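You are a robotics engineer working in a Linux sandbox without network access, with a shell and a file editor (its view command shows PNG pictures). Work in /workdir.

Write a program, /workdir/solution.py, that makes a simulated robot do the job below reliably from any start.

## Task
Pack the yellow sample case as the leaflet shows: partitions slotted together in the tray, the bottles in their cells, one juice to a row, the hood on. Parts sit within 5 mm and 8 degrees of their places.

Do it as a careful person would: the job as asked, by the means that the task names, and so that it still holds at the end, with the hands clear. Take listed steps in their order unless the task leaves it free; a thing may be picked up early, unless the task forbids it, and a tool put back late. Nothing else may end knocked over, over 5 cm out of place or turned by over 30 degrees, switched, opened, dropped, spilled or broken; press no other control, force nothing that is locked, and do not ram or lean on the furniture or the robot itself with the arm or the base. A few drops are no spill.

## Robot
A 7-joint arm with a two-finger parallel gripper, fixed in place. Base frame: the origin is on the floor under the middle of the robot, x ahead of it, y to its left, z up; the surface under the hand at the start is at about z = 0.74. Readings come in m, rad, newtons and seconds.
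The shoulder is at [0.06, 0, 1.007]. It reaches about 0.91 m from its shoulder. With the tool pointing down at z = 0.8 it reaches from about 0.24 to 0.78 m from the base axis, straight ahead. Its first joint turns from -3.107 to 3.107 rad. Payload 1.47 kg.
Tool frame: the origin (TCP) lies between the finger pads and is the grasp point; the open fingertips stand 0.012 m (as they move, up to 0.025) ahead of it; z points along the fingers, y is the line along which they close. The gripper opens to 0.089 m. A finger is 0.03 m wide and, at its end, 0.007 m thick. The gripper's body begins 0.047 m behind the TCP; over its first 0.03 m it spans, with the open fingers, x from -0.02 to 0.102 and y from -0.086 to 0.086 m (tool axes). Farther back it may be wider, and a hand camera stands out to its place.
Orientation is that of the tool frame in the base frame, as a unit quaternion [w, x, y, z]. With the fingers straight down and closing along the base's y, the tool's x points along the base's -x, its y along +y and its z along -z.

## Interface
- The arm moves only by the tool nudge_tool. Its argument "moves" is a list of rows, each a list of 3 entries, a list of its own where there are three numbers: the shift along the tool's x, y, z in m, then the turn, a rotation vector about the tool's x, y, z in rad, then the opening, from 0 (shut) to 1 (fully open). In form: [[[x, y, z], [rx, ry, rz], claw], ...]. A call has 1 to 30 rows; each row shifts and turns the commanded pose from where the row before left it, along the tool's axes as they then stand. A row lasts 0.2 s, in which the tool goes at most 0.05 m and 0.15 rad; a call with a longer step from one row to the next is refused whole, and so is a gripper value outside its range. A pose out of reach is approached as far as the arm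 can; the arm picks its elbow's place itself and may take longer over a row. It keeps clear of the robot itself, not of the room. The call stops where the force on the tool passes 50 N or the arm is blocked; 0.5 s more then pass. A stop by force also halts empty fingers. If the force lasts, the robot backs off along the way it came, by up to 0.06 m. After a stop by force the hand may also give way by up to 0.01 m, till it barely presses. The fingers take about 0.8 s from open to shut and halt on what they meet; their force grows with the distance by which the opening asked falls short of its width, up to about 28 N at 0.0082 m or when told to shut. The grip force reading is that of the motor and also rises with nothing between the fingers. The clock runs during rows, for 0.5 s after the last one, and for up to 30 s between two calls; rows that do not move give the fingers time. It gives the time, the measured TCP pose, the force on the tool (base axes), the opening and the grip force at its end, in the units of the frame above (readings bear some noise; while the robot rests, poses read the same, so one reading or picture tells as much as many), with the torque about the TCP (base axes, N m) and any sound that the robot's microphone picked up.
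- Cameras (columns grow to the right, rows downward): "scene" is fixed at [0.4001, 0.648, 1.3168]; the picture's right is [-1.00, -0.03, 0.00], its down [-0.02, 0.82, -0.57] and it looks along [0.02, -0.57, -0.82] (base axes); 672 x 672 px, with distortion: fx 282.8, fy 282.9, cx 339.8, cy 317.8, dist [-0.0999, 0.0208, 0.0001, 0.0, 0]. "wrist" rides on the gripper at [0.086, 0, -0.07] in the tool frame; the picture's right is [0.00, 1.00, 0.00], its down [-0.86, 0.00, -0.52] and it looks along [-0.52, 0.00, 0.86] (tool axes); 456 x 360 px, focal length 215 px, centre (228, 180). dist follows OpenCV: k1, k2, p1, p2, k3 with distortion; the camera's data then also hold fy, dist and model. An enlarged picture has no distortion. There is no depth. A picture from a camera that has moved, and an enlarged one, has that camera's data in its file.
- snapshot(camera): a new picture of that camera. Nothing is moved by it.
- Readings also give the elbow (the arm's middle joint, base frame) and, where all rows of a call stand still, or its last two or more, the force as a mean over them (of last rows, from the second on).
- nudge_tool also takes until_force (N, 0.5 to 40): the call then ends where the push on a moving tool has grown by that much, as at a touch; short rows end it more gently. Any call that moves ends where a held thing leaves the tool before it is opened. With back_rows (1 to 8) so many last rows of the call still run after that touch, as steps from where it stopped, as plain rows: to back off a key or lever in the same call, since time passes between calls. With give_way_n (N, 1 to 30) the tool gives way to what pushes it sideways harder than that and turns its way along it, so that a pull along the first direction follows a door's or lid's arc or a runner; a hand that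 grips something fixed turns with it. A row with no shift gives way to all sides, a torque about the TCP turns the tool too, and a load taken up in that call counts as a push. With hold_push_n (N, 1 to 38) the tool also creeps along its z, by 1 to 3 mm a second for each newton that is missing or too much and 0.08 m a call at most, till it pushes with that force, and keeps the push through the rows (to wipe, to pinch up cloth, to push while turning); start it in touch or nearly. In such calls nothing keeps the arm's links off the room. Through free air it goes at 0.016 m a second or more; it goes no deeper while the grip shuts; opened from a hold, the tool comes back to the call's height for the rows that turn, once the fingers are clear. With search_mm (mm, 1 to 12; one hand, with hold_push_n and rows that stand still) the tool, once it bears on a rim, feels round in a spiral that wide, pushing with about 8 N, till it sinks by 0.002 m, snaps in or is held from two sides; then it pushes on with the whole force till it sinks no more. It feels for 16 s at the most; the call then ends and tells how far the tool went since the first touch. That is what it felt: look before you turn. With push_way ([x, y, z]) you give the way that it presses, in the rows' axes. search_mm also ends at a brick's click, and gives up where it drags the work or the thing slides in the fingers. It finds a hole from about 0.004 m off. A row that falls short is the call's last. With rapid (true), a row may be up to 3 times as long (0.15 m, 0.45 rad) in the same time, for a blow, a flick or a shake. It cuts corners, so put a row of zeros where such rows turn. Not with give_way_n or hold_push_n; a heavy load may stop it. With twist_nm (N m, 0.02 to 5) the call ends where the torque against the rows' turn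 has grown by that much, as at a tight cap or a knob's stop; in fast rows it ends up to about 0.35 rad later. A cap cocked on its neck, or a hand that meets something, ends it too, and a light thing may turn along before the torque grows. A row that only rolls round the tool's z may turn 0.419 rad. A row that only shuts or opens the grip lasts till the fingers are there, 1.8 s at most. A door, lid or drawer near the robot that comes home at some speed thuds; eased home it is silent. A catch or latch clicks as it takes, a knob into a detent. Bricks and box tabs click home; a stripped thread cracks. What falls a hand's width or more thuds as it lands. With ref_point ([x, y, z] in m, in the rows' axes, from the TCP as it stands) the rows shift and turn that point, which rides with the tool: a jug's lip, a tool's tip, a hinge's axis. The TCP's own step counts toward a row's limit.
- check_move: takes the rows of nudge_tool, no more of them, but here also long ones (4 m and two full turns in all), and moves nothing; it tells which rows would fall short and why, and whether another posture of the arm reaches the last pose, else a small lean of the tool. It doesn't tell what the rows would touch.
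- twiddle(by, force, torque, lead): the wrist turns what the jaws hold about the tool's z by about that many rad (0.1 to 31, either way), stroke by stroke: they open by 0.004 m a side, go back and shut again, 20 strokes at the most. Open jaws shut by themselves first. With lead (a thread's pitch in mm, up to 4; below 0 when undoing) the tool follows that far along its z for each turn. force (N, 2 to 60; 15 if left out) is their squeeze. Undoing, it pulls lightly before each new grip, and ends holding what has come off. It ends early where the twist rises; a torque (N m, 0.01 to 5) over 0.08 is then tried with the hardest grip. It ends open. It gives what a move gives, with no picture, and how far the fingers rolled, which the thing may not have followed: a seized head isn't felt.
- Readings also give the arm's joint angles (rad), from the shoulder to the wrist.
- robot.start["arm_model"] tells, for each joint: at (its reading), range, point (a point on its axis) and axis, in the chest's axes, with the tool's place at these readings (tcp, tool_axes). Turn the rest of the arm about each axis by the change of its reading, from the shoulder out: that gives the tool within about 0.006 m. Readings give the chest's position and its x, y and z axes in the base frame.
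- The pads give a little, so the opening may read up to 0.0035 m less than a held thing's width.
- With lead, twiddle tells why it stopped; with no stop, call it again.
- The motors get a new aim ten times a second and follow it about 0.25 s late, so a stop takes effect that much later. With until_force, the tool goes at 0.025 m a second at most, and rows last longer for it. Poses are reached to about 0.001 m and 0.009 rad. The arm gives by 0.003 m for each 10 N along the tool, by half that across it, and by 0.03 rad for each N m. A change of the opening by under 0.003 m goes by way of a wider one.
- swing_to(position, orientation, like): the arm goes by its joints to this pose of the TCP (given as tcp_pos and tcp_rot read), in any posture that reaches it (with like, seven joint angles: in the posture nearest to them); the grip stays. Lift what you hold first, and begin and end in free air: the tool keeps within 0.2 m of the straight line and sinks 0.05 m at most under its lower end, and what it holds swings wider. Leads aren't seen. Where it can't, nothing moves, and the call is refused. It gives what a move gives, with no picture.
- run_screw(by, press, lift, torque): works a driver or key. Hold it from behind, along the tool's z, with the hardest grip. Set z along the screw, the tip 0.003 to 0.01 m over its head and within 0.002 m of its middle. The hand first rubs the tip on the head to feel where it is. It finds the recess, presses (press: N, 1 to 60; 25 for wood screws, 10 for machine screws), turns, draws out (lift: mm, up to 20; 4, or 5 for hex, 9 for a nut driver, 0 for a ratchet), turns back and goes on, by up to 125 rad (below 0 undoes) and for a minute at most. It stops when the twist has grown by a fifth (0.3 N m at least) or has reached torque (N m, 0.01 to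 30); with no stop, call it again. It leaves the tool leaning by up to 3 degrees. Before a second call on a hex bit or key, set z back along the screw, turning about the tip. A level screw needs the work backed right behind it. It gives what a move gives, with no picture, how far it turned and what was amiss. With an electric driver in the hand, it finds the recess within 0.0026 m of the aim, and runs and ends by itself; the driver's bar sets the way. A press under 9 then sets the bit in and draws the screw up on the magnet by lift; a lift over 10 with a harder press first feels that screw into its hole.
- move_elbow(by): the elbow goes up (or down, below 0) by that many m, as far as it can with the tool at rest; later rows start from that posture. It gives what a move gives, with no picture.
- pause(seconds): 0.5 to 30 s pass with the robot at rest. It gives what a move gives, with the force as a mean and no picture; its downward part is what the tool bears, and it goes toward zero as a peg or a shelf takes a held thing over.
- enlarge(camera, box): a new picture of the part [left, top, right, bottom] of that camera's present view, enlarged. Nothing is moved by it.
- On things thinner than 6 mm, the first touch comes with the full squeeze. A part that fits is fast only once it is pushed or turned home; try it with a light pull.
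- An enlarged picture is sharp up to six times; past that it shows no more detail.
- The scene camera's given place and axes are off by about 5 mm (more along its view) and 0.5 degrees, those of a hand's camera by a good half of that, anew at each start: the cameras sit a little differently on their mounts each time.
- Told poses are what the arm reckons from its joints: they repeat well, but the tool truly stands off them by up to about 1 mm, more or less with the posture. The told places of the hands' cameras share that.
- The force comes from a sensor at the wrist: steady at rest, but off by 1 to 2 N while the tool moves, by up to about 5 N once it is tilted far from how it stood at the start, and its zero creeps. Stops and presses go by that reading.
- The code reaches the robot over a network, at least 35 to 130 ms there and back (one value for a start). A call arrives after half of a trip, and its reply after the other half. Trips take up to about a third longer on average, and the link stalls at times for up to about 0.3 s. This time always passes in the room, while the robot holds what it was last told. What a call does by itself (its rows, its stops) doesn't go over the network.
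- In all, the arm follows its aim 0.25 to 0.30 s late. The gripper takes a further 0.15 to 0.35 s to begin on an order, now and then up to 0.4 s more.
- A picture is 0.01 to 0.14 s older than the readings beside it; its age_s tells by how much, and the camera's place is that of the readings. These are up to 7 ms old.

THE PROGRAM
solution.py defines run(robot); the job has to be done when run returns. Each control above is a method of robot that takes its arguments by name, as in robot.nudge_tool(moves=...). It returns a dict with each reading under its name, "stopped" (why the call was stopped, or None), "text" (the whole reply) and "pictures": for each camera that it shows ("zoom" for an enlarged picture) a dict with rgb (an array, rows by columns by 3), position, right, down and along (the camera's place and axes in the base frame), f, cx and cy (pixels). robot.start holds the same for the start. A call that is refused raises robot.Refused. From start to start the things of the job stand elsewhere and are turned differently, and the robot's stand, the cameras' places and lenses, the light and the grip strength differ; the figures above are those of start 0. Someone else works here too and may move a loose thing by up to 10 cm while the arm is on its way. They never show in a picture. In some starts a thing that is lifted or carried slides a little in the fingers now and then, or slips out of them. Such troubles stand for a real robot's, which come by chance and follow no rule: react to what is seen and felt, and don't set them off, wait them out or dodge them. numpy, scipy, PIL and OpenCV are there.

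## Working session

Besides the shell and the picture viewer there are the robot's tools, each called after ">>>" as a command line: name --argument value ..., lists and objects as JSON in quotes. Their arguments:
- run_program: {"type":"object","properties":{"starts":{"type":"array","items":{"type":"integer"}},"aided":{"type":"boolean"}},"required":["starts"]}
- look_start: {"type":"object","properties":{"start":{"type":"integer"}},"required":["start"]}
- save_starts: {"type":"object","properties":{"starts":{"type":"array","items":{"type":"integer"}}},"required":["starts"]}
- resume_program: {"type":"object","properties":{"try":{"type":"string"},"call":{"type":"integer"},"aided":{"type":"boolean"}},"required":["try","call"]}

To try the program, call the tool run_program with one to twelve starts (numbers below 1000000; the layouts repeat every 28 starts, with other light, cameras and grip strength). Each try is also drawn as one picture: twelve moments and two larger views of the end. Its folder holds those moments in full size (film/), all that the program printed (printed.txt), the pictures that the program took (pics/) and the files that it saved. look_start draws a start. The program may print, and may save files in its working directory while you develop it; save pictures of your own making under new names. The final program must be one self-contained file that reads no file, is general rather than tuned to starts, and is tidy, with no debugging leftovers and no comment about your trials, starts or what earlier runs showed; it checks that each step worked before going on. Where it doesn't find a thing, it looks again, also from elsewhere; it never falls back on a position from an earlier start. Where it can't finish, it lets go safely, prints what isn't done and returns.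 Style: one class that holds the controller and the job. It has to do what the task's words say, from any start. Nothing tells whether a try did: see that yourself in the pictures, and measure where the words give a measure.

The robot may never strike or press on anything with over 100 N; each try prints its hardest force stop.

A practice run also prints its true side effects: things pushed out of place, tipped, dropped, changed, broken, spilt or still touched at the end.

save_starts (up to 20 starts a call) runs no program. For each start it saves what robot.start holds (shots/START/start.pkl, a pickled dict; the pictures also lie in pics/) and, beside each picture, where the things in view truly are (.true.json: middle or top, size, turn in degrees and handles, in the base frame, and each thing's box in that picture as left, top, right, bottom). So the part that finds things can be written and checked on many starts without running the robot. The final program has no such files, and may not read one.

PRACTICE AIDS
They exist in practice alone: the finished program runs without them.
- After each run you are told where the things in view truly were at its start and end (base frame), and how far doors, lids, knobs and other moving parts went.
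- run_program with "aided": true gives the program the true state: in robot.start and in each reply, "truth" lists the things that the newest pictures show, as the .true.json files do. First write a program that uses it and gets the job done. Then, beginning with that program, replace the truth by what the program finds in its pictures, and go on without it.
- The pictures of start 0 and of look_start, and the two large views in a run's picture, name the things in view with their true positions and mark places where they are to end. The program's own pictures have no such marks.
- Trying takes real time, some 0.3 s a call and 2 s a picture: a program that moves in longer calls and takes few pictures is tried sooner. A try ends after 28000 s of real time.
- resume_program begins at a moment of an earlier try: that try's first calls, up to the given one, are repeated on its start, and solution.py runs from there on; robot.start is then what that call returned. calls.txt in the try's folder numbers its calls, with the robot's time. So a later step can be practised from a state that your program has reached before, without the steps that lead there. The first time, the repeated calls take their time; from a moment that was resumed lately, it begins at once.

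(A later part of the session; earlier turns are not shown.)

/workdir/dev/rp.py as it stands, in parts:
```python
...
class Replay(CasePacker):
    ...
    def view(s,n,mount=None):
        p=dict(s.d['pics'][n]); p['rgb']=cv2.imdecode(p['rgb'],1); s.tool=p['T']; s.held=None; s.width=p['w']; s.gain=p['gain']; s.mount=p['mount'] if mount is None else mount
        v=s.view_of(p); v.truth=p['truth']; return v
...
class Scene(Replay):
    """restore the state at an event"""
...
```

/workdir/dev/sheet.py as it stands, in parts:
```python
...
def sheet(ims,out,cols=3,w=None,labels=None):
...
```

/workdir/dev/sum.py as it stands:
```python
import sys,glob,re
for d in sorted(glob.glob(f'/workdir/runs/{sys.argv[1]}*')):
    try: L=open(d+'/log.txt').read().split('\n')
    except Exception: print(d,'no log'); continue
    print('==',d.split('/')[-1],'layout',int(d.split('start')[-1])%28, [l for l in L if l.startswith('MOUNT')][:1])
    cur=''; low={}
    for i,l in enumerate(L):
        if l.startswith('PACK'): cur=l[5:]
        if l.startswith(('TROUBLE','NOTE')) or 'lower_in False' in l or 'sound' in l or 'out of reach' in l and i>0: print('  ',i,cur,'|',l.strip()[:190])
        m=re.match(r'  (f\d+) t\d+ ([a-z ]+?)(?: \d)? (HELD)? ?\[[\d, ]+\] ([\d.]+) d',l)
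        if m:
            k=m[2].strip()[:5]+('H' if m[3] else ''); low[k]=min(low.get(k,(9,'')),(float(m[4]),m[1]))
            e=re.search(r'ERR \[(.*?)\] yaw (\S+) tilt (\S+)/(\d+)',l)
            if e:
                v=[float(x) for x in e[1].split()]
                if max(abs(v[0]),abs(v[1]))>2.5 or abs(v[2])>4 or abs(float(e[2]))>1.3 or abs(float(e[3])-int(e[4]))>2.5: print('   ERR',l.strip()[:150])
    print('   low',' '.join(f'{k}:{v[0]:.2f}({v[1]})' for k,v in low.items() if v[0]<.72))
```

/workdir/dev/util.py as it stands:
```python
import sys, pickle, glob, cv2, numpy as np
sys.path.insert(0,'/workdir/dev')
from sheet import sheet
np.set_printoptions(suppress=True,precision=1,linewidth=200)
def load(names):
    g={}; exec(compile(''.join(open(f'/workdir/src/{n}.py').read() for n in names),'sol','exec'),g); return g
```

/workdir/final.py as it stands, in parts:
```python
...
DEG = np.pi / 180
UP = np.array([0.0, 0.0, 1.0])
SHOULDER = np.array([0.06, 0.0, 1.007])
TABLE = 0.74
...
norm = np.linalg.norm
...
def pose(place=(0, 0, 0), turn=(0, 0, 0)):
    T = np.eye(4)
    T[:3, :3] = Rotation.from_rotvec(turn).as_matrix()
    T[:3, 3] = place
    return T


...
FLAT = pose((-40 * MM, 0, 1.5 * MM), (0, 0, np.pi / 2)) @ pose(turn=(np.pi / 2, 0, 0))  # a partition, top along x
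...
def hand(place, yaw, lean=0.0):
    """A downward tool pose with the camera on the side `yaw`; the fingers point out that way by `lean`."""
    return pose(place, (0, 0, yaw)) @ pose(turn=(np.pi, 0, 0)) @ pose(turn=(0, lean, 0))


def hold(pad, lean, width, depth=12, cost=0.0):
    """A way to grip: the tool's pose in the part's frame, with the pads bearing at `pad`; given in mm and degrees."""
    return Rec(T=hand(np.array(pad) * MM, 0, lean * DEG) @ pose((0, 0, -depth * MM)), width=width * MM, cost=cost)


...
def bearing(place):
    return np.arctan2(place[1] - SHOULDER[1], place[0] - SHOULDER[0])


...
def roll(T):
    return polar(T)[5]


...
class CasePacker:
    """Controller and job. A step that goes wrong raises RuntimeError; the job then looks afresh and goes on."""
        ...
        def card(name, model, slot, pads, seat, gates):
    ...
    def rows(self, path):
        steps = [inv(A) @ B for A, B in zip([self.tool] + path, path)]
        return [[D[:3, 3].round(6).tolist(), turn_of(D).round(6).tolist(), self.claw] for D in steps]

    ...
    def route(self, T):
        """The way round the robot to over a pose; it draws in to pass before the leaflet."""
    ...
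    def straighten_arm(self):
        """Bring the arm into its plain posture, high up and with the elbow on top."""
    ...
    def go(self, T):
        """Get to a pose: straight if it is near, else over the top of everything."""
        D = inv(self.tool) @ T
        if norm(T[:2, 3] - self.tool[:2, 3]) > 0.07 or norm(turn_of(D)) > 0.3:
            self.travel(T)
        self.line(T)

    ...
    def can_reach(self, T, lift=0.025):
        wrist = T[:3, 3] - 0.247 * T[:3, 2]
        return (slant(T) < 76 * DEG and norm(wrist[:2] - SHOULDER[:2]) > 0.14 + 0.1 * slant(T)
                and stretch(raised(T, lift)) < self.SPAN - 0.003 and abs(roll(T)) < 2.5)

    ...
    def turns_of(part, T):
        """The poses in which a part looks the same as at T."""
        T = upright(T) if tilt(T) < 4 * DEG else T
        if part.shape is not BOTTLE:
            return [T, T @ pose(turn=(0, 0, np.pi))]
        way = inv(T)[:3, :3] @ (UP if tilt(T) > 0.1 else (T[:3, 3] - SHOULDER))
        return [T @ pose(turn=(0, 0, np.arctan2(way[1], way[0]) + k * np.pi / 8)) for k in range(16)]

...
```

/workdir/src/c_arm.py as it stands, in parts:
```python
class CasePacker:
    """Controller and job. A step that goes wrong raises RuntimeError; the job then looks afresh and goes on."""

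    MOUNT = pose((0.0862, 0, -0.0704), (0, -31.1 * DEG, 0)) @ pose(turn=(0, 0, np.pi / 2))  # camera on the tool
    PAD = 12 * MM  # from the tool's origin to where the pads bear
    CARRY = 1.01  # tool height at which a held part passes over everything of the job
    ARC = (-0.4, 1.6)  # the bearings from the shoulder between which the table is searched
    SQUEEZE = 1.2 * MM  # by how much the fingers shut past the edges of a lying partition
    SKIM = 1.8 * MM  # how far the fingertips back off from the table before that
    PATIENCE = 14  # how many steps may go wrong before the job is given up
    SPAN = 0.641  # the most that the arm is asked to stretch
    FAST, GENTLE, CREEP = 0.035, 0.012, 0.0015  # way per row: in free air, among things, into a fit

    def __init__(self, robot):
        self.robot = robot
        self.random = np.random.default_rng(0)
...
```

```bash
cd /workdir; python dev/sum.py 030 | grep -v "test drop \[\|NOTE ease" | sed 's/ partition//g; s/ q \[.*//' | cut -c1-150 | head -120
```

```text
== 030_start116 layout 4 ['MOUNT [ 0.3 -2.3  0.4] [-5.3 -0.6 -0.7]']
   15 long t45 | NOTE test drop long [314.7 542.7 999.1]
   21 long t101 | NOTE stray e2 long [330, 571, 777] t69 h82 ERR [-0.9  0.8  0.7] yaw 0.0 tilt 68.6/69 f10
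   23 long t101 | NOTE  grasp long slant 28 roll 0.38 stretch 0.549 w 80.1 F 1.7 z 803.0 [0.  0.1 0.5]
   24 long t101 | NOTE set_down long [129.2 433.2 741.5] tilt 90 slant 0
   27 long t101 | NOTE stray e4 long [102, 406, 743] t89 h135 ERR [-0.4 -1.9  0. ] yaw 0.0 tilt 88.7/90 f11
   30 long t101 | NOTE  grasp long slant 1 roll -2.26 stretch 0.335 w 79.6 F 1.2 z 756.5 [0.8 1.3 2.4]
   31 long t101 | NOTE set_down long [ 22.7 538.9 741.5] tilt 90 slant 0
   ERR f12 t312 long  [24, 25, 26] 0.16 d [ 0. -0.  0.] [ 0. -0. -0.] ERR [ -1.  743.2 -23.4] yaw 0.0 tilt 90.1/90
   34 long t101 | NOTE stray e6 long [-5, 510, 744] t90 h-45 ERR [ -1.  743.2 -23.4] yaw 0.0 tilt 90.1/90 f12
   35 long t101 | TROUBLE t312 the long is not where it seemed to be ['fetch', 'locate', 'locate_stray', 'locate_stray']
   39 long t339 | TROUBLE t339 the long or the tray was not found ['fetch', 'locate']
   ERR f13 t392 long  [39, 40, 41] 0.31 d [ 0. -0.  0.] [-0. -0.  0.] ERR [ -26.6 -642.9  638.2] yaw 0.0 tilt 18.2/90
   44 long t363 | NOTE stray e9 long [355, 739, 788] t18 h139 ERR [ -26.6 -642.9  638.2] yaw 0.0 tilt 18.2/90 f13
   45 long t363 | TROUBLE t392 the long is not where it seemed to be ['fetch', 'locate', 'locate_stray', 'locate_stray']
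   49 long t423 | TROUBLE t423 the long or the tray was not found ['fetch', 'locate']
   ERR f14 t477 long  [54, 55, 56] 0.33 d [-0. -0.  0.] [-0.  0. -0.] ERR [-519.6  571.9 -502.9] yaw 0.0 tilt 130.4/90
   54 long t448 | NOTE stray e12 long [321, 742, 820] t130 h109 ERR [-519.6  571.9 -502.9] yaw 0.0 tilt 130.4/90 f14
   55 long t448 | TROUBLE t477 the long is not where it seemed to be ['fetch', 'locate', 'locate_stray', 'locate_stray']
   ERR f15 t539 long  [63, 64, 65] 0.26 d [0. 0. 0.] [-0. -0. -0.] ERR [241.1 820.9 337.4] yaw 0.0 tilt 42.3/90
   60 long t507 | NOTE stray e14 long [343, 738, 810] t42 h-61 ERR [241.1 820.9 337.4] yaw 0.0 tilt 42.3/90 f15
   61 long t507 | TROUBLE t539 the long is not where it seemed to be ['fetch', 'locate', 'locate_stray', 'locate_stray']
   ERR f16 t598 long  [72, 73, 74] 0.29 d [ 0.  0. -0.] [-0. -0. -0.] ERR [-120.5  836.2 -357.2] yaw 0.0 tilt 141.4/90
   66 long t569 | NOTE stray e16 long [342, 738, 807] t141 h132 ERR [-120.5  836.2 -357.2] yaw 0.0 tilt 141.4/90 f16
   67 long t569 | TROUBLE t598 the long is not where it seemed to be ['fetch', 'locate', 'locate_stray', 'locate_stray']
   71 long t628 | TROUBLE t628 the long or the tray was not found ['fetch', 'locate']
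   low long :0.16(f12)
== 030_start117 layout 5 ['MOUNT [3.5 2.2 3.4] [ 3.1 -6.9 -4.5]']
   15 long t48 | NOTE test drop long [ 239.4  618.  1003.7]
   21 long t98 | NOTE stray e2 long [239, 636, 778] t20 h91 ERR [ 0.7 -0.6  0.4] yaw -0.2 tilt 19.7/20 f10
   36 short 1 t167 | NOTE test drop short 1 [127.  655.4 992.3]
   42 short 1 t216 | NOTE stray e4 short 1 [192, 598, 742] t90 h24 ERR [ 0.6  0.7 -0.6] yaw 0.0 tilt 90.1/90 f20
   45 short 1 t216 | NOTE  grasp short 1 slant 0 roll 2.16 stretch 0.517 w 80.1 F 2.6 z 756.0 [0.  0.4 2.6]
   46 short 1 t216 | NOTE set_down short 1 [  4.5 559.7 741.5] tilt 90 slant 0
   49 short 1 t216 | NOTE stray e6 short 1 [-24, 532, 742] t90 h-45 ERR [-0.2  0.7 -0.8] yaw 0.0 tilt 90.1/90 f21
   50 short 1 t216 | NOTE  grasp short 1 slant 66 roll 0.60 stretch 0.370 w 3.1 F 25.3 z 775.4 [0.6 0.  3.2]
   63 short 2 t350 | NOTE test drop short 2 [ 36.8 643.7 999. ]
   69 short 2 t398 | NOTE stray e8 short 2 [42, 543, 741] t90 h40 ERR [ 1.4  0.4 -0.7] yaw 0.0 tilt 90.0/90 f30
   72 short 2 t398 | NOTE  grasp short 2 slant 0 roll -0.94 stretch 0.458 w 80.1 F 2.7 z 756.0 [ 0.2 -1.7  3.8]
   73 short 2 t398 | NOTE set_down short 2 [ 27.4 535.9 741.5] tilt 90 slant 0
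   76 short 2 t398 | NOTE stray e10 short 2 [-1, 508, 741] t90 h135 ERR [ 0.1 -0.3 -0.6] yaw 0.0 tilt 90.4/90 f31
   77 short 2 t398 | NOTE  grasp short 2 slant 66 roll 0.63 stretch 0.340 w 3.1 F 25.2 z 775.0 [0.7 0.1 3. ]
   ERR f32 t511 short 2 HELD [67, 68, 69, 70] 0.86 d [ 2.4 -0.7 -9.7] [ 0.4 -0.9 -0.1] ERR [ 1.3 -0.4  4.6] yaw -0.4 tilt 1.0/1
   low 
== 030_start121 layout 9 ['MOUNT [ 0.4 -1.1 -3.1] [-7.5  2.9  0.4]']
   15 long t48 | NOTE test drop long [123.4 628.9 990. ]
   21 long t96 | NOTE stray e2 long [81, 625, 780] t95 h-79 ERR [ 0.1  0.9 -1.2] yaw 0.0 tilt 95.1/95 f10
   23 long t96 | NOTE drag long [ -0. -60.   0.] slant 11
   26 long t96 | NOTE stray e4 long [82, 576, 780] t98 h-88 ERR [-0.3  0.7 -1.1] yaw 0.0 tilt 98.4/99 f11
   29 long t96 | NOTE  grasp long slant 11 roll 0.07 stretch 0.474 w 78.4 F 0.1 z 808.5 [-0.5  0.3  0.3]
   30 long t96 | NOTE set_down long [-137.9  698.8  741.5] tilt 90 slant 0
   ERR f12 t227 long  [24, 25, 26] 0.13 d [0. 0. 0.] [-0. -0. -0.] ERR [242.3  40.  106. ] yaw 0.0 tilt 90.1/99
   32 long t96 | NOTE stray e6 long [-166, 671, 738] t90 h135 ERR [242.3  40.  106. ] yaw 0.0 tilt 90.1/99 f12
   33 long t96 | TROUBLE t227 the long is not where it seemed to be ['fetch', 'locate', 'locate_stray', 'locate_stray']
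   38 long t255 | NOTE stray e8 long [82, 576, 780] t98 h92 ERR [ 0.  -0.7 -1.2] yaw 0.0 tilt 97.6/99 f13
   41 long t255 | NOTE  grasp long slant 10 roll 0.07 stretch 0.474 w 78.4 F 0.0 z 805.9 [-0.4  0.2 -0.1]
   42 long t255 | NOTE set_down long [-107.7  670.   741.5] tilt 90 slant 0
   ERR f14 t336 long  [36, 37, 38] 0.31 d [-0.  0.  0.] [0. 0. 0.] ERR [199.6  41.6 107.1] yaw 0.0 tilt 89.7/99
   44 long t255 | NOTE stray e10 long [-136, 640, 738] t90 h135 ERR [199.6  41.6 107.1] yaw 0.0 tilt 89.7/99 f14
   45 long t255 | TROUBLE t336 the long is not where it seemed to be ['fetch', 'locate', 'locate_stray', 'locate_stray']
   50 long t364 | NOTE stray e12 long [82, 576, 780] t97 h92 ERR [ 0.1 -0.6 -1.2] yaw 0.0 tilt 97.4/99 f15
   53 long t364 | NOTE  grasp long slant 10 roll 0.08 stretch 0.474 w 78.4 F 0.0 z 805.8 [-0.2 -0.1  0. ]
   54 long t364 | NOTE set_down long [-112.9  675.6  741.5] tilt 90 slant 0
   ERR f16 t446 long  [48, 49, 50] 0.27 d [0. 0. 0.] [-0.  0.  0.] ERR [208.   39.8 105. ] yaw 0.0 tilt 90.1/99
   56 long t364 | NOTE stray e14 long [-141, 647, 740] t90 h135 ERR [208.   39.8 105. ] yaw 0.0 tilt 90.1/99 f16
   57 long t364 | TROUBLE t446 the long is not where it seemed to be ['fetch', 'locate', 'locate_stray', 'locate_stray']
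   ERR f17 t499 long  [57, 58, 59] 0.40 d [ 0. -0.  0.] [0. 0. 0.] ERR [-18.3  57.3 -56.5] yaw 0.0 tilt 112.3/99
   62 long t474 | NOTE stray e16 long [10, 558, 817] t112 h24 ERR [-18.3  57.3 -56.5] yaw 0.0 tilt 112.3/99 f17
   63 long t474 | TROUBLE t499 the long is not where it seemed to be ['fetch', 'locate', 'locate_stray', 'locate_stray']
   68 long t526 | NOTE stray e18 long [82, 577, 780] t98 h92 ERR [ 0.4 -0.8 -1.3] yaw 0.0 tilt 98.1/99 f18
   71 long t526 | NOTE  grasp long slant 11 roll 0.07 stretch 0.475 w 78.4 F 0.1 z 805.9 [ 0.1 -0.2 -0.2]
   72 long t526 | NOTE set_down long [-108.3  669.4  741.5] tilt 90 slant 0
   ERR f19 t606 long  [69, 70, 71] 0.22 d [0. 0. 0.] [ 0.  0. -0.] ERR [199.7  41.4 107. ] yaw 0.0 tilt 90.0/99
   74 long t526 | NOTE stray e20 long [-136, 641, 738] t90 h135 ERR [199.7  41.4 107. ] yaw 0.0 tilt 90.0/99 f19
   75 long t526 | TROUBLE t606 the long is not where it seemed to be ['fetch', 'locate', 'locate_stray', 'locate_stray']
   ERR f20 t658 long  [78, 79, 80] 0.31 d [-0.  0.  0.] [-0.  0. -0.] ERR [ 43.8 -71.7  15.4] yaw 0.0 tilt 106.5/99
   80 long t633 | NOTE stray e22 long [-2, 567, 798] t107 h157 ERR [ 43.8 -71.7  15.4] yaw 0.0 tilt 106.5/99 f20
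   81 long t633 | TROUBLE t658 the long is not where it seemed to be ['fetch', 'locate', 'locate_stray', 'locate_stray']
   86 long t685 | NOTE stray e24 long [82, 577, 780] t98 h92 ERR [ 0.4 -0.7 -1.4] yaw 0.0 tilt 98.3/99 f21
   89 long t685 | NOTE  grasp long slant 11 roll 0.08 stretch 0.475 w 78.4 F 0.1 z 806.0 [-0.4 -0.3 -0.1]
   90 long t685 | NOTE set_down long [-112.   673.4  741.5] tilt 90 slant 0
   ERR f22 t765 long  [90, 91, 92] 0.30 d [-0.  0.  0.] [ 0. -0. -0.] ERR [206.2  40.6 104.7] yaw 0.0 tilt 90.0/99
   92 long t685 | NOTE stray e26 long [-140, 646, 739] t90 h136 ERR [206.2  40.6 104.7] yaw 0.0 tilt 90.0/99 f22
   93 long t685 | TROUBLE t765 the long is not where it seemed to be ['fetch', 'locate', 'locate_stray', 'locate_stray']
   ERR f23 t821 long  [99, 100, 101] 0.31 d [ 0. -0.  0.] [-0.  0.  0.] ERR [ 18.9 -85.9  -4. ] yaw 0.0 tilt 98.0/99
   98 long t795 | NOTE stray e28 long [-2, 573, 807] t98 h169 ERR [ 18.9 -85.9  -4. ] yaw 0.0 tilt 98.0/99 f23
   99 long t795 | TROUBLE t821 the long is not where it seemed to be ['fetch', 'locate', 'locate_stray', 'locate_stray']
   low long :0.13(f12)
== 030_start122 layout 10 ['MOUNT [-2.9 -2.8  4.9] [-0.1 -1.5 -0.4]']
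   15 long t50 | NOTE test drop long [560.2 337.1 993.1]
   21 long t103 | NOTE stray e2 long [598, 327, 775] t80 h-118 ERR [-0.2 -0.3 -0.3] yaw 0.0 tilt 80.2/80 f10
   23 long t103 | NOTE drag long [-27.7 -11.5   0. ] slant 24
   26 long t103 | NOTE stray e4 long [576, 317, 774] t80 h-121 ERR [0.  0.7 0.1] yaw 0.0 tilt 79.8/80 f11
   31 long t103 | TROUBLE t205 the orange bottle 3 slipped out of the fingers ['fetch', 'ease', 'ease', 'make_room', 'move_bottle_from', 'lift', 'rise
   36 long t232 | NOTE stray e7 long [576, 317, 774] t80 h59 ERR [-0.1 -0.8 -0.2] yaw 0.0 tilt 79.8/80 f13
   40 long t232 | NOTE set_down orange bottle 3 [ 701.5 -157.5  740. ] tilt 0 slant 0
   43 long t232 | NOTE stray e9 long [576, 317, 775] t79 h59 ERR [-0.3 -0.3 -0.2] yaw 0.0 tilt 79.3/80 f15
   47 long t232 | NOTE set_down orange bottle 1 [490.8 -18.5 740. ] tilt 0 slant 0
   50 long t232 | NOTE stray e11 long [576, 317, 775] t79 h-121 ERR [ 0.3 -0.1 -0.1] yaw 0.0 tilt 79.5/80 f17
   52 long t232 | NOTE  grasp long slant 23 roll 0.51 stretch 0.595 w 80.1 F 2.5 z 783.2 [-0.6 -0.7  0.6]
   53 long t232 | NOTE set_down long [400.3 306.1 741.5] tilt 90 slant 0
   56 long t232 | NOTE stray e13 long [361, 304, 741] t90 h90 ERR [-0.2  0.2  0.8] yaw 0.0 tilt 90.0/90 f18
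   57 long t232 | NOTE  grasp long slant 66 roll 0.76 stretch 0.258 w 3.6 F 25.2 z 773.8 [ 0.6 -0.7  3.1]
   71 short 1 t497 | NOTE test drop short 1 [538.1 288.9 996.8]
   77 short 1 t549 | NOTE stray e15 short 1 [537, 325, 741] t90 h0 ERR [-0.9 -0.2 -0.3] yaw 0.0 tilt 90.4/90 f28
   79 short 1 t549 | NOTE drag short 1 [-55.4  23.    0. ] slant 0
   82 short 1 t549 | NOTE stray e17 short 1 [501, 347, 741] t90 h2 ERR [-0.6 -0.1  0.2] yaw 0.0 tilt 90.3/90 f29
   84 short 1 t549 | NOTE drag short 1 [-60.   0.   0.] slant 0
   87 short 1 t549 | NOTE stray e19 short 1 [455, 348, 742] t90 h3 ERR [-0.7 -0.8  0.6] yaw 0.0 tilt 89.8/90 f30
   90 short 1 t549 | NOTE  grasp short 1 slant 0 roll 2.44 stretch 0.437 w 80.1 F 3.1 z 755.8 [-0.5 -1.5  2.4]
   91 short 1 t549 | NOTE set_down short 1 [398.5 339.  741.5] tilt 90 slant 0
   94 short 1 t549 | NOTE stray e21 short 1 [359, 340, 742] t91 h91 ERR [-0.3 -0.6 -0.1] yaw 0.0 tilt 90.6/90 f31
   95 short 1 t549 | NOTE  grasp short 1 slant 66 roll 0.69 stretch 0.278 w 3.6 F 25.1 z 774.6 [-0.2 -1.   3.4]
   108 short 2 t792 | NOTE test drop short 2 [ 549.7  203.7 1015. ]
   114 short 2 t842 | NOTE stray e23 short 2 [578, 260, 812] t62 h174 ERR [ 0.6 -0.2 -0.2] yaw 0.0 tilt 61.5/61 f40
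   116 short 2 t842 | NOTE  grasp short 2 slant 30 roll 0.05 stretch 0.505 w 2.8 F 25.4 z 858.0 [-0.5 -1.   0.4]
   117 short 2 t842 | NOTE set_down short 2 [489.9  94.1 777.2] tilt 64 slant 30
   120 short 2 t842 | NOTE stray e25 short 2 [530, 75, 741] t90 h-107 ERR [ 0.1 -0.3 -0.5] yaw 0.0 tilt 90.1/90 f41
   123 short 2 t842 | NOTE  grasp short 2 slant 0 roll 1.05 stretch 0.417 w 80.4 F 5.0 z 755.6 [-0.5 -1.3  3.4]
   124 short 2 t842 | NOTE set_down short 2 [399.6 335.2 741.5] tilt 90 slant 0
```

```bash
cd /workdir; sed -n '22,33p' runs/030_start116/log.txt | cut -c1-200; sed -n '27,31p;39,43p' runs/030_start121/log.txt | cut -c1-200; awk '{print $4}' runs/030_start116/calls.txt | sort | uniq -c; cd dev; export OMP_NUM_THREADS=1; python - <<'E'
from rp import *
ims=[]
r=Scene('030_start116'); ims+=[r.view(i).rgb.astype('u1') for i in (21,22,25)]
r=Scene('030_start121'); ims+=[r.view(i).rgb.astype('u1') for i in (21,22,23)]
sheet(ims,'/tmp/s.png',3,w=560)
E
```

```text
NOTE stray e2 long partition [330, 571, 777] t69 h82 ERR [-0.9  0.8  0.7] yaw 0.0 tilt 68.6/69 f10
NOTE ease e3 long partition t125
NOTE  grasp long partition slant 28 roll 0.38 stretch 0.549 w 80.1 F 1.7 z 803.0 [0.  0.1 0.5] q [ 0.   0.7  0.2  1.5 -0.6  1.2  0.1]
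NOTE set_down long partition [129.2 433.2 741.5] tilt 90 slant 0
   t170 ['stopped in row 10: the force on the tool changed b'] [ 58.  449.3 755.5] [-0.2 -0.2  1.3]
  f11 t191 long partition  [21, 22, 23] 0.89 d [ 0.7 -5.4 -0.3] [ -0.2   2.4 179.5] ERR [-0.4 -1.9  0. ] yaw 0.0 tilt 88.7/90
NOTE stray e4 long partition [102, 406, 743] t89 h135 ERR [-0.4 -1.9  0. ] yaw 0.0 tilt 88.7/90 f11
NOTE ease e5 long partition t191
   t275 ['stopped in row 8: the force on the tool changed by'] [103.  406.  753.3] [-0.6 -0.6  1.4]
NOTE  grasp long partition slant 1 roll -2.26 stretch 0.335 w 79.6 F 1.2 z 756.5 [0.8 1.3 2.4] q [-0.1  0.2  0.1  2.5 -0.   0.5  2.3]
NOTE set_down long partition [ 22.7 538.9 741.5] tilt 90 slant 0
   t290 ['stopped in row 10: the force on the tool changed b'] [ -5.3 510.3 755.7] [-0.6 -0.6  1.7]
NOTE stray e4 long partition [82, 576, 780] t98 h-88 ERR [-0.3  0.7 -1.1] yaw 0.0 tilt 98.4/99 f11
NOTE ease e5 long partition t168
   t184 ['stopped in row 3: the force on the tool changed by'] [ 80.9 517.4 806. ] [-0.3  0.   0.6]
NOTE  grasp long partition slant 11 roll 0.07 stretch 0.474 w 78.4 F 0.1 z 808.5 [-0.5  0.3  0.3] q [-0.2  0.5  0.3  1.9 -0.3  0.9  0.2]
NOTE set_down long partition [-137.9  698.8  741.5] tilt 90 slant 0
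NOTE stray e8 long partition [82, 576, 780] t98 h92 ERR [ 0.  -0.7 -1.2] yaw 0.0 tilt 97.6/99 f13
NOTE ease e9 long partition t281
   t296 ['stopped in row 6: the force on the tool changed by'] [ 82.3 517.6 803.9] [ 0.2 -0.3  1. ]
NOTE  grasp long partition slant 10 roll 0.07 stretch 0.474 w 78.4 F 0.0 z 805.9 [-0.4  0.2 -0.1] q [ 0.   0.5  0.   1.9 -0.2  0.9  0.1]
NOTE set_down long partition [-107.7  670.   741.5] tilt 90 slant 0
   1222 check_move
     27 enlarge
    289 nudge_tool
     60 snapshot
     10 swing_to
```

View /tmp/s.png

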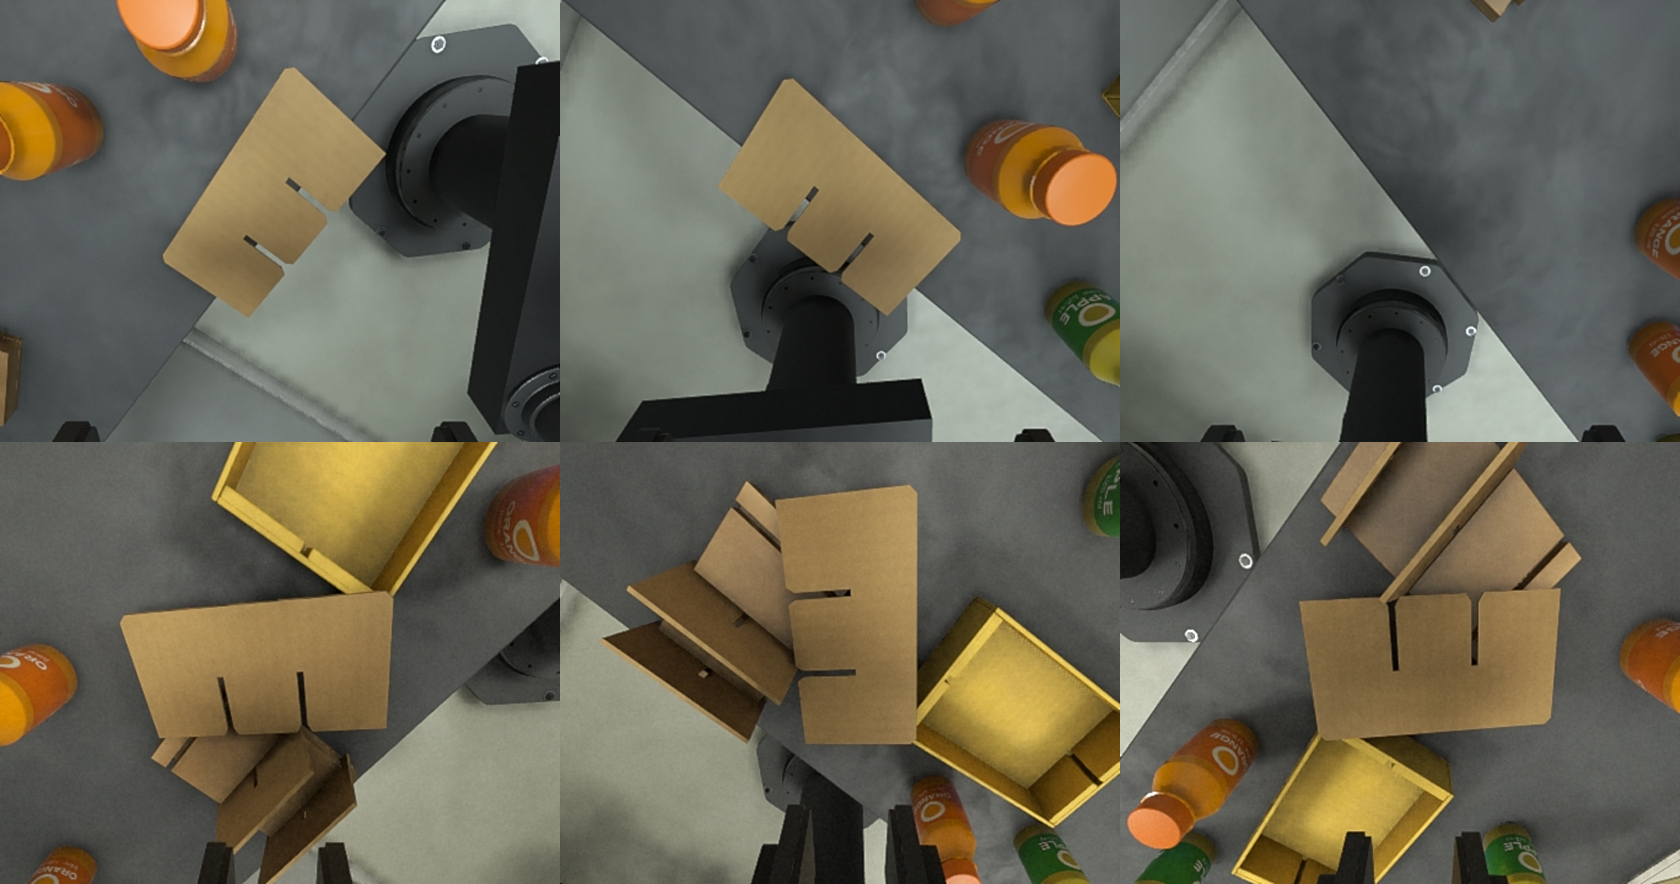

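```bash
cd /workdir; cat final.py > solution.py; cat >> solution.py <<'E'

def run(robot):
    c = CasePacker(robot); c.straighten_arm(); out = open('log.txt', 'w')
    for turn, far in ((45, .35), (0, .30)):
        table = pose(turn=(0, 0, turn * DEG)) @ pose((far, 0, TABLE))
        for s in (-.36, -.3, -.24, .24, .3, .36, .42, .48, .54):
            spot = table @ pose((0.011, s, 0), (0, 0, np.pi)); card = spot @ FLAT
            c.go(hand(card[:3, 3] + .22 * UP, bearing(card[:3, 3]) + 1.6)); row = []
            for turned in c.turns_of(c.cards[0], card):
                T = min((turned @ pose(turn=(w * 25 * DEG, 0, 0)) for w in (1, -1)), key=tilt)
                for lean in (-16, 0, 16):
                    tool = T @ hold((0, 0, 64), lean, 3).T; wr = tool[:3, 3] - .247 * tool[:3, 2]
                    if not c.can_reach(tool): row.append('      -      '); continue
                    path = c.route(tool @ pose((0, 0, -0.06)))[::-4][::-1] + [tool @ pose((0, 0, -0.06)), tool]
                    txt = robot.check_move(moves=c.rows(path))
                    k = 'ok' if 'every row is in reach' in txt else 'BODY' if 'body' in txt else 'JNT' if 'joint' in txt else 'other'
                    row.append('%4s %.2f %4.1f' % (k, norm(wr[:2] - SHOULDER[:2]), roll(tool)))
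                    if k != 'ok': print(turn, s, lean, len(path), txt[:260].replace('\n', ' '), file=out)
            print(turn, s, ' | '.join(row))
E
```

```text
(no output)
```

>>> run_program --starts '[116]' --aided true

```text
start 116: the program crashed; ended at 17 s after 21 calls; force stops 0; side effects: none; picture: runs/031_start116/film.png
truly, at the start (base frame, m): shelf tray middle [0.35, 0.48, 0.765], turned 46.0 degrees; long partition middle [0.043, 0.733, 0.786], turned -28.0 degrees; short partition middle [-0.002, 0.649, 0.786], turned -28.0 degrees; short partition middle [0.02, 0.691, 0.786], turned -28.0 degrees; orange juice bottle middle [0.169, 0.52, 0.796], turned 163.0 degrees; orange juice bottle middle [0.204, 0.589, 0.796], turned 37.0 degrees; orange juice bottle middle [0.201, 0.43, 0.796], turned 111.0 degrees; apple juice bottle middle [0.329, 0.259, 0.796], turned 67.0 degrees; apple juice bottle middle [0.267, 0.319, 0.796], turned -61.0 degrees; apple juice bottle middle [0.461, 0.306, 0.796], turned -68.0 degrees; case hood middle [0.466, 0.154, 0.805], turned -46.0 degrees
truly, at the end (base frame, m): shelf tray middle [0.35, 0.48, 0.765], turned 46.0 degrees; long partition middle [0.043, 0.733, 0.786], turned -28.0 degrees; short partition middle [-0.002, 0.649, 0.786], turned -28.0 degrees; short partition middle [0.02, 0.691, 0.786], turned -28.0 degrees; orange juice bottle middle [0.169, 0.52, 0.796], turned 163.0 degrees; orange juice bottle middle [0.204, 0.589, 0.796], turned 37.0 degrees; orange juice bottle middle [0.201, 0.43, 0.796], turned 111.0 degrees; apple juice bottle middle [0.329, 0.259, 0.796], turned 67.0 degrees; apple juice bottle middle [0.267, 0.319, 0.796], turned -61.0 degrees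; apple juice bottle middle [0.461, 0.306, 0.796], turned -68.0 degrees; case hood middle [0.466, 0.154, 0.805], turned -46.0 degrees; partition holder middle [0.02, 0.69, 0.752], turned -28.0 degrees
truly, parts that move: pump button slides from 0 (shut) to 4 (open) mm: -0 at the start, -0 to -0 on the way, -0 at the end
45 -0.36   ok 0.40 -0.6 |   ok 0.32 -0.7 |   ok 0.26 -0.9 |   ok 0.26  2.2 |   ok 0.32  2.4 |       -      
45 -0.3   ok 0.34 -0.7 |   ok 0.27 -0.8 |       -       |       -       |   ok 0.27  2.3 |   ok 0.34  2.5
45 -0.24   ok 0.28 -0.8 |       -       |       -       |       -       |       -       |   ok 0.28  2.4
Traceback (most recent call last):
  File "solution.py", line 1438, in run
    if k != 'ok': print(turn, s, lean, len(path), txt[:260].replace('\n', ' '), file=out)
                                                  ~~~^^^^^^
KeyError: slice(None, 260, None)
```

```bash
cd /workdir; head -20 runs/031_start116/log.txt | cut -c1-280
```

```text
(no output)
```

```bash
cd /workdir && cat mk.sh && wc -l src/*.py && cat src/a_geometry.py
```

```text
#!/bin/sh
# usage: mk.sh [final | "python list of parts to drop on purpose"]
cd /workdir; cat src/a_*.py src/b_*.py src/c_*.py src/d_*.py src/e_*.py > final.py
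if [ "$1" = final ]; then cp final.py solution.py; else cat final.py src/z_debug.py > solution.py; echo "SCENARIO = ${1:-[]}" >> solution.py; fi
python -c "import solution"
  173 src/a_geometry.py
  147 src/b_helpers.py
  208 src/c_arm.py
  442 src/d_eyes.py
  450 src/e_job.py
   92 src/z_debug.py
 1512 total
"""Pack the sample case: partitions, two rows of bottles, hood.

The parts are found in pictures of the hand camera by fitting models of their shapes. Right before a part
goes in, it is measured in the fingers, in the same picture as the tray. Lengths are in metres unless a
name or a remark says mm; poses are 4 x 4 matrices in the base frame.
"""
from contextlib import ExitStack, contextmanager, suppress
from functools import lru_cache
from itertools import product
from types import SimpleNamespace as Rec

import cv2
import numpy as np
from scipy.ndimage import gaussian_filter1d
from scipy.spatial import ConvexHull, cKDTree
from scipy.spatial.transform import Rotation

MM = 0.001
DEG = np.pi / 180
UP = np.array([0.0, 0.0, 1.0])
SHOULDER = np.array([0.06, 0.0, 1.007])
TABLE = 0.74
PRESSING = 0.024  # the opening at which the fingertips sit astride a lying bottle
inv = np.linalg.inv
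norm = np.linalg.norm


def unit(v):
    return v / norm(v, axis=-1, keepdims=True)


def pose(place=(0, 0, 0), turn=(0, 0, 0)):
    T = np.eye(4)
    T[:3, :3] = Rotation.from_rotvec(turn).as_matrix()
    T[:3, 3] = place
    return T


def turn_of(T):
    return Rotation.from_matrix(T[:3, :3]).as_rotvec()


def apply(T, points):
    return points @ T[:3, :3].T + T[:3, 3]


def heading(T):
    return np.arctan2(T[1, 0], T[0, 0])


def tilt(T):
    return np.arccos(np.clip(T[2, 2], -1, 1))


def slant(tool):
    return np.pi - tilt(tool)


def raised(T, by):
    return pose(by * UP) @ T


def solid(corners, skin):
    """A convex body: its corners, the planes that bound it and points spread over its surface."""
    corners = np.array(corners, float) * MM
    planes = np.unique(ConvexHull(corners).equations.round(7), axis=0)
    return Rec(corners=corners, planes=planes, skin=np.array(skin, float) * MM)


def box(xs, ys, zs):
    grid = product(*(np.linspace(a, b, int(abs(b - a) / 8) + 2) for a, b in (xs, ys, zs)))
    skin = [p for p in grid if p[0] in xs or p[1] in ys or p[2] in zs]
    return solid(list(product(xs, ys, zs)), skin)


def circle(z, radius, count):
    return [(radius * np.cos(a), radius * np.sin(a), z) for a in np.arange(count) * 2 * np.pi / count]


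def cone(z0, r0, z1, r1):
    levels = np.linspace((z0, r0), (z1, r1), int((z1 - z0) / 8) + 2)
    return solid(circle(z0, r0, 24) + circle(z1, r1, 24), [p for z, r in levels for p in circle(z, r, 14)])


def loop(points):
    return list(zip(points, points[1:] + points[:1]))


def rectangle(xs, ys, z):
    return loop([(xs[0], ys[0], z), (xs[1], ys[0], z), (xs[1], ys[1], z), (xs[0], ys[1], z)])


def box_edges(xs, ys, zs):
    posts = [((x, y, zs[0]), (x, y, zs[1])) for x in xs for y in ys]
    return rectangle(xs, ys, zs[0]) + rectangle(xs, ys, zs[1]) + posts


def shape(solids, edges=(), flanks=()):
    """A model: solids, edges that show in a picture, and round flanks (z0, r0, z1, r1); given in mm."""
    skin = np.vstack([s.skin for s in solids])
    return Rec(solids=solids, skin=skin, middle=(skin.min(0) + skin.max(0)) / 2,
               edges=np.array(edges, float).reshape(-1, 2, 3) * MM, flanks=np.array(flanks, float) * MM)


def card_shape(profile, spans):
    """A partition, 3 mm thick, from its outline (x, z) and the boxes (xs, zs) that fill it."""
    edges = [e for y in (-1.5, 1.5) for e in loop([(x, y, z) for x, z in profile])]
    edges += [((x, -1.5, z), (x, 1.5, z)) for x, z in profile]
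    return shape([box(xs, (-1.5, 1.5), zs) for xs, zs in spans], edges)


def mirrored(half):
    return half + [(-x, z) for x, z in reversed(half)]


def tray_shape():
    solids = [box((-79, 79), (-50, 50), (0, 3))]
    edges = box_edges((-78.9, 78.9), (-49.9, 49.9), (0.5, 49.9))
    rim = []
    for s in (1, -1):
        solids += [box((-79, 79), (47 * s, 50 * s), (0, 50)), box((76 * s, 79 * s), (-47, 47), (0, 50))]
        solids += [box((70.5 * s, 76 * s), ys, (0, 50)) for ys in ((-47, -2.2), (2.2, 47))]
        half = [(70.3, -46.6), (70.3, -2.2), (75.8, -2.2), (75.8, 2.2), (70.3, 2.2), (70.3, 46.6)]
        rim += [(x * s, y * s, 49.9) for x, y in half]
    return shape(solids, edges + loop(rim))


def bottle_shape():
    flanks = [(3, 21, 72.5, 21), (72.5, 21, 93, 11.5), (98.5, 14, 111.7, 14)]
    rings = [(2.5, 20.7), (18, 21), (63.8, 21), (72.5, 21), (111.7, 13.8)]
    return shape([cone(0, 21, 72.5, 21), cone(72.5, 21, 95, 11), cone(95, 14, 112, 14)],
                 [e for z, r in rings for e in loop(circle(z, r, 48))], flanks)


def leaflet_shape():
    """The leaflet leans back from its foot, which runs along y."""
    face = [(134 * t, y, 265 * t) for t in np.linspace(0, 1, 26) for y in np.linspace(-210, 210, 36)]
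    return shape([solid([(x, y, z) for x, z in ((0, 0), (134, 265), (193, 0)) for y in (-210, 210)], face)])


def fingertips(opening):
    """How far the fingertips stand ahead of the tool's origin."""
    return 0.0255 - 0.013 * (opening / 0.089) ** 2


@lru_cache
def hand_shape(opening):
    """Palm, knuckles and fingers in the tool frame, a little larger than they are."""
    gap, tip = opening / MM / 2, fingertips(opening) / MM
    solids = [box((-22, 30), (-60, 60), (-110, -47))]
    for s in (1, -1):
        solids += [box((-16, 16), (gap * s, (gap + 8) * s), (0, tip)),
                   box((-17, 17), (gap * s, (gap + 16) * s), (-30, 0)),
                   box((-20, 20), (gap * s, (gap + 44) * s), (-80, -30))]
    return shape(solids)


# Each model stands on its origin, with x along its length.
TRAY = tray_shape()
BOTTLE = bottle_shape()
LABEL_AND_CAP = np.array([p for z in (20, 30, 40, 50, 60, 101, 106, 110) for p in circle(z, 15 - z / 20, 9)]) * MM
LYING = pose((-56 * MM, 0, 21 * MM), (0, np.pi / 2, 0))  # a bottle on its side, cap along x
LONG = card_shape(
    mirrored([(72, 0), (75, 3), (75, 80), (29, 80), (25.7, 76.5), (25.7, 40), (21.3, 40), (21.3, 76.5), (18, 80)]),
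    [((-75, 75), (0, 40)), ((-75, -25.7), (40, 80)), ((-21.3, 21.3), (40, 80)), ((25.7, 75), (40, 80))])
SHORT = card_shape(mirrored([(2.2, 40), (2.2, 3.5), (5.5, 0), (46, 0), (46, 80)]),
                   [((-46, 46), (40, 80)), ((-46, -2.2), (0, 40)), ((2.2, 46), (0, 40))])
FLAT = pose((-40 * MM, 0, 1.5 * MM), (0, 0, np.pi / 2)) @ pose(turn=(np.pi / 2, 0, 0))  # a partition, top along x
HOOD = shape([box((-83.5, 83.5), (-54, 54), (0, 101.5)), box((-44, 44), (-3, 3), (101.5, 131))],
             box_edges((-83.4, 83.4), (-53.9, 53.9), (0.5, 101.4)) + rectangle((-44, 44), (-3, 3), 131))
HOLDER = shape([box((-40, 40), (-62, 62), (0, 24))], box_edges((-40, 40), (-62, 62), (0.5, 24)))
LEAFLET = leaflet_shape()
WRIST = shape([box((20, 104), (-40, 40), (-110, -47)), box((-48, 48), (-55, 55), (-300, -77))])  # with the camera
```

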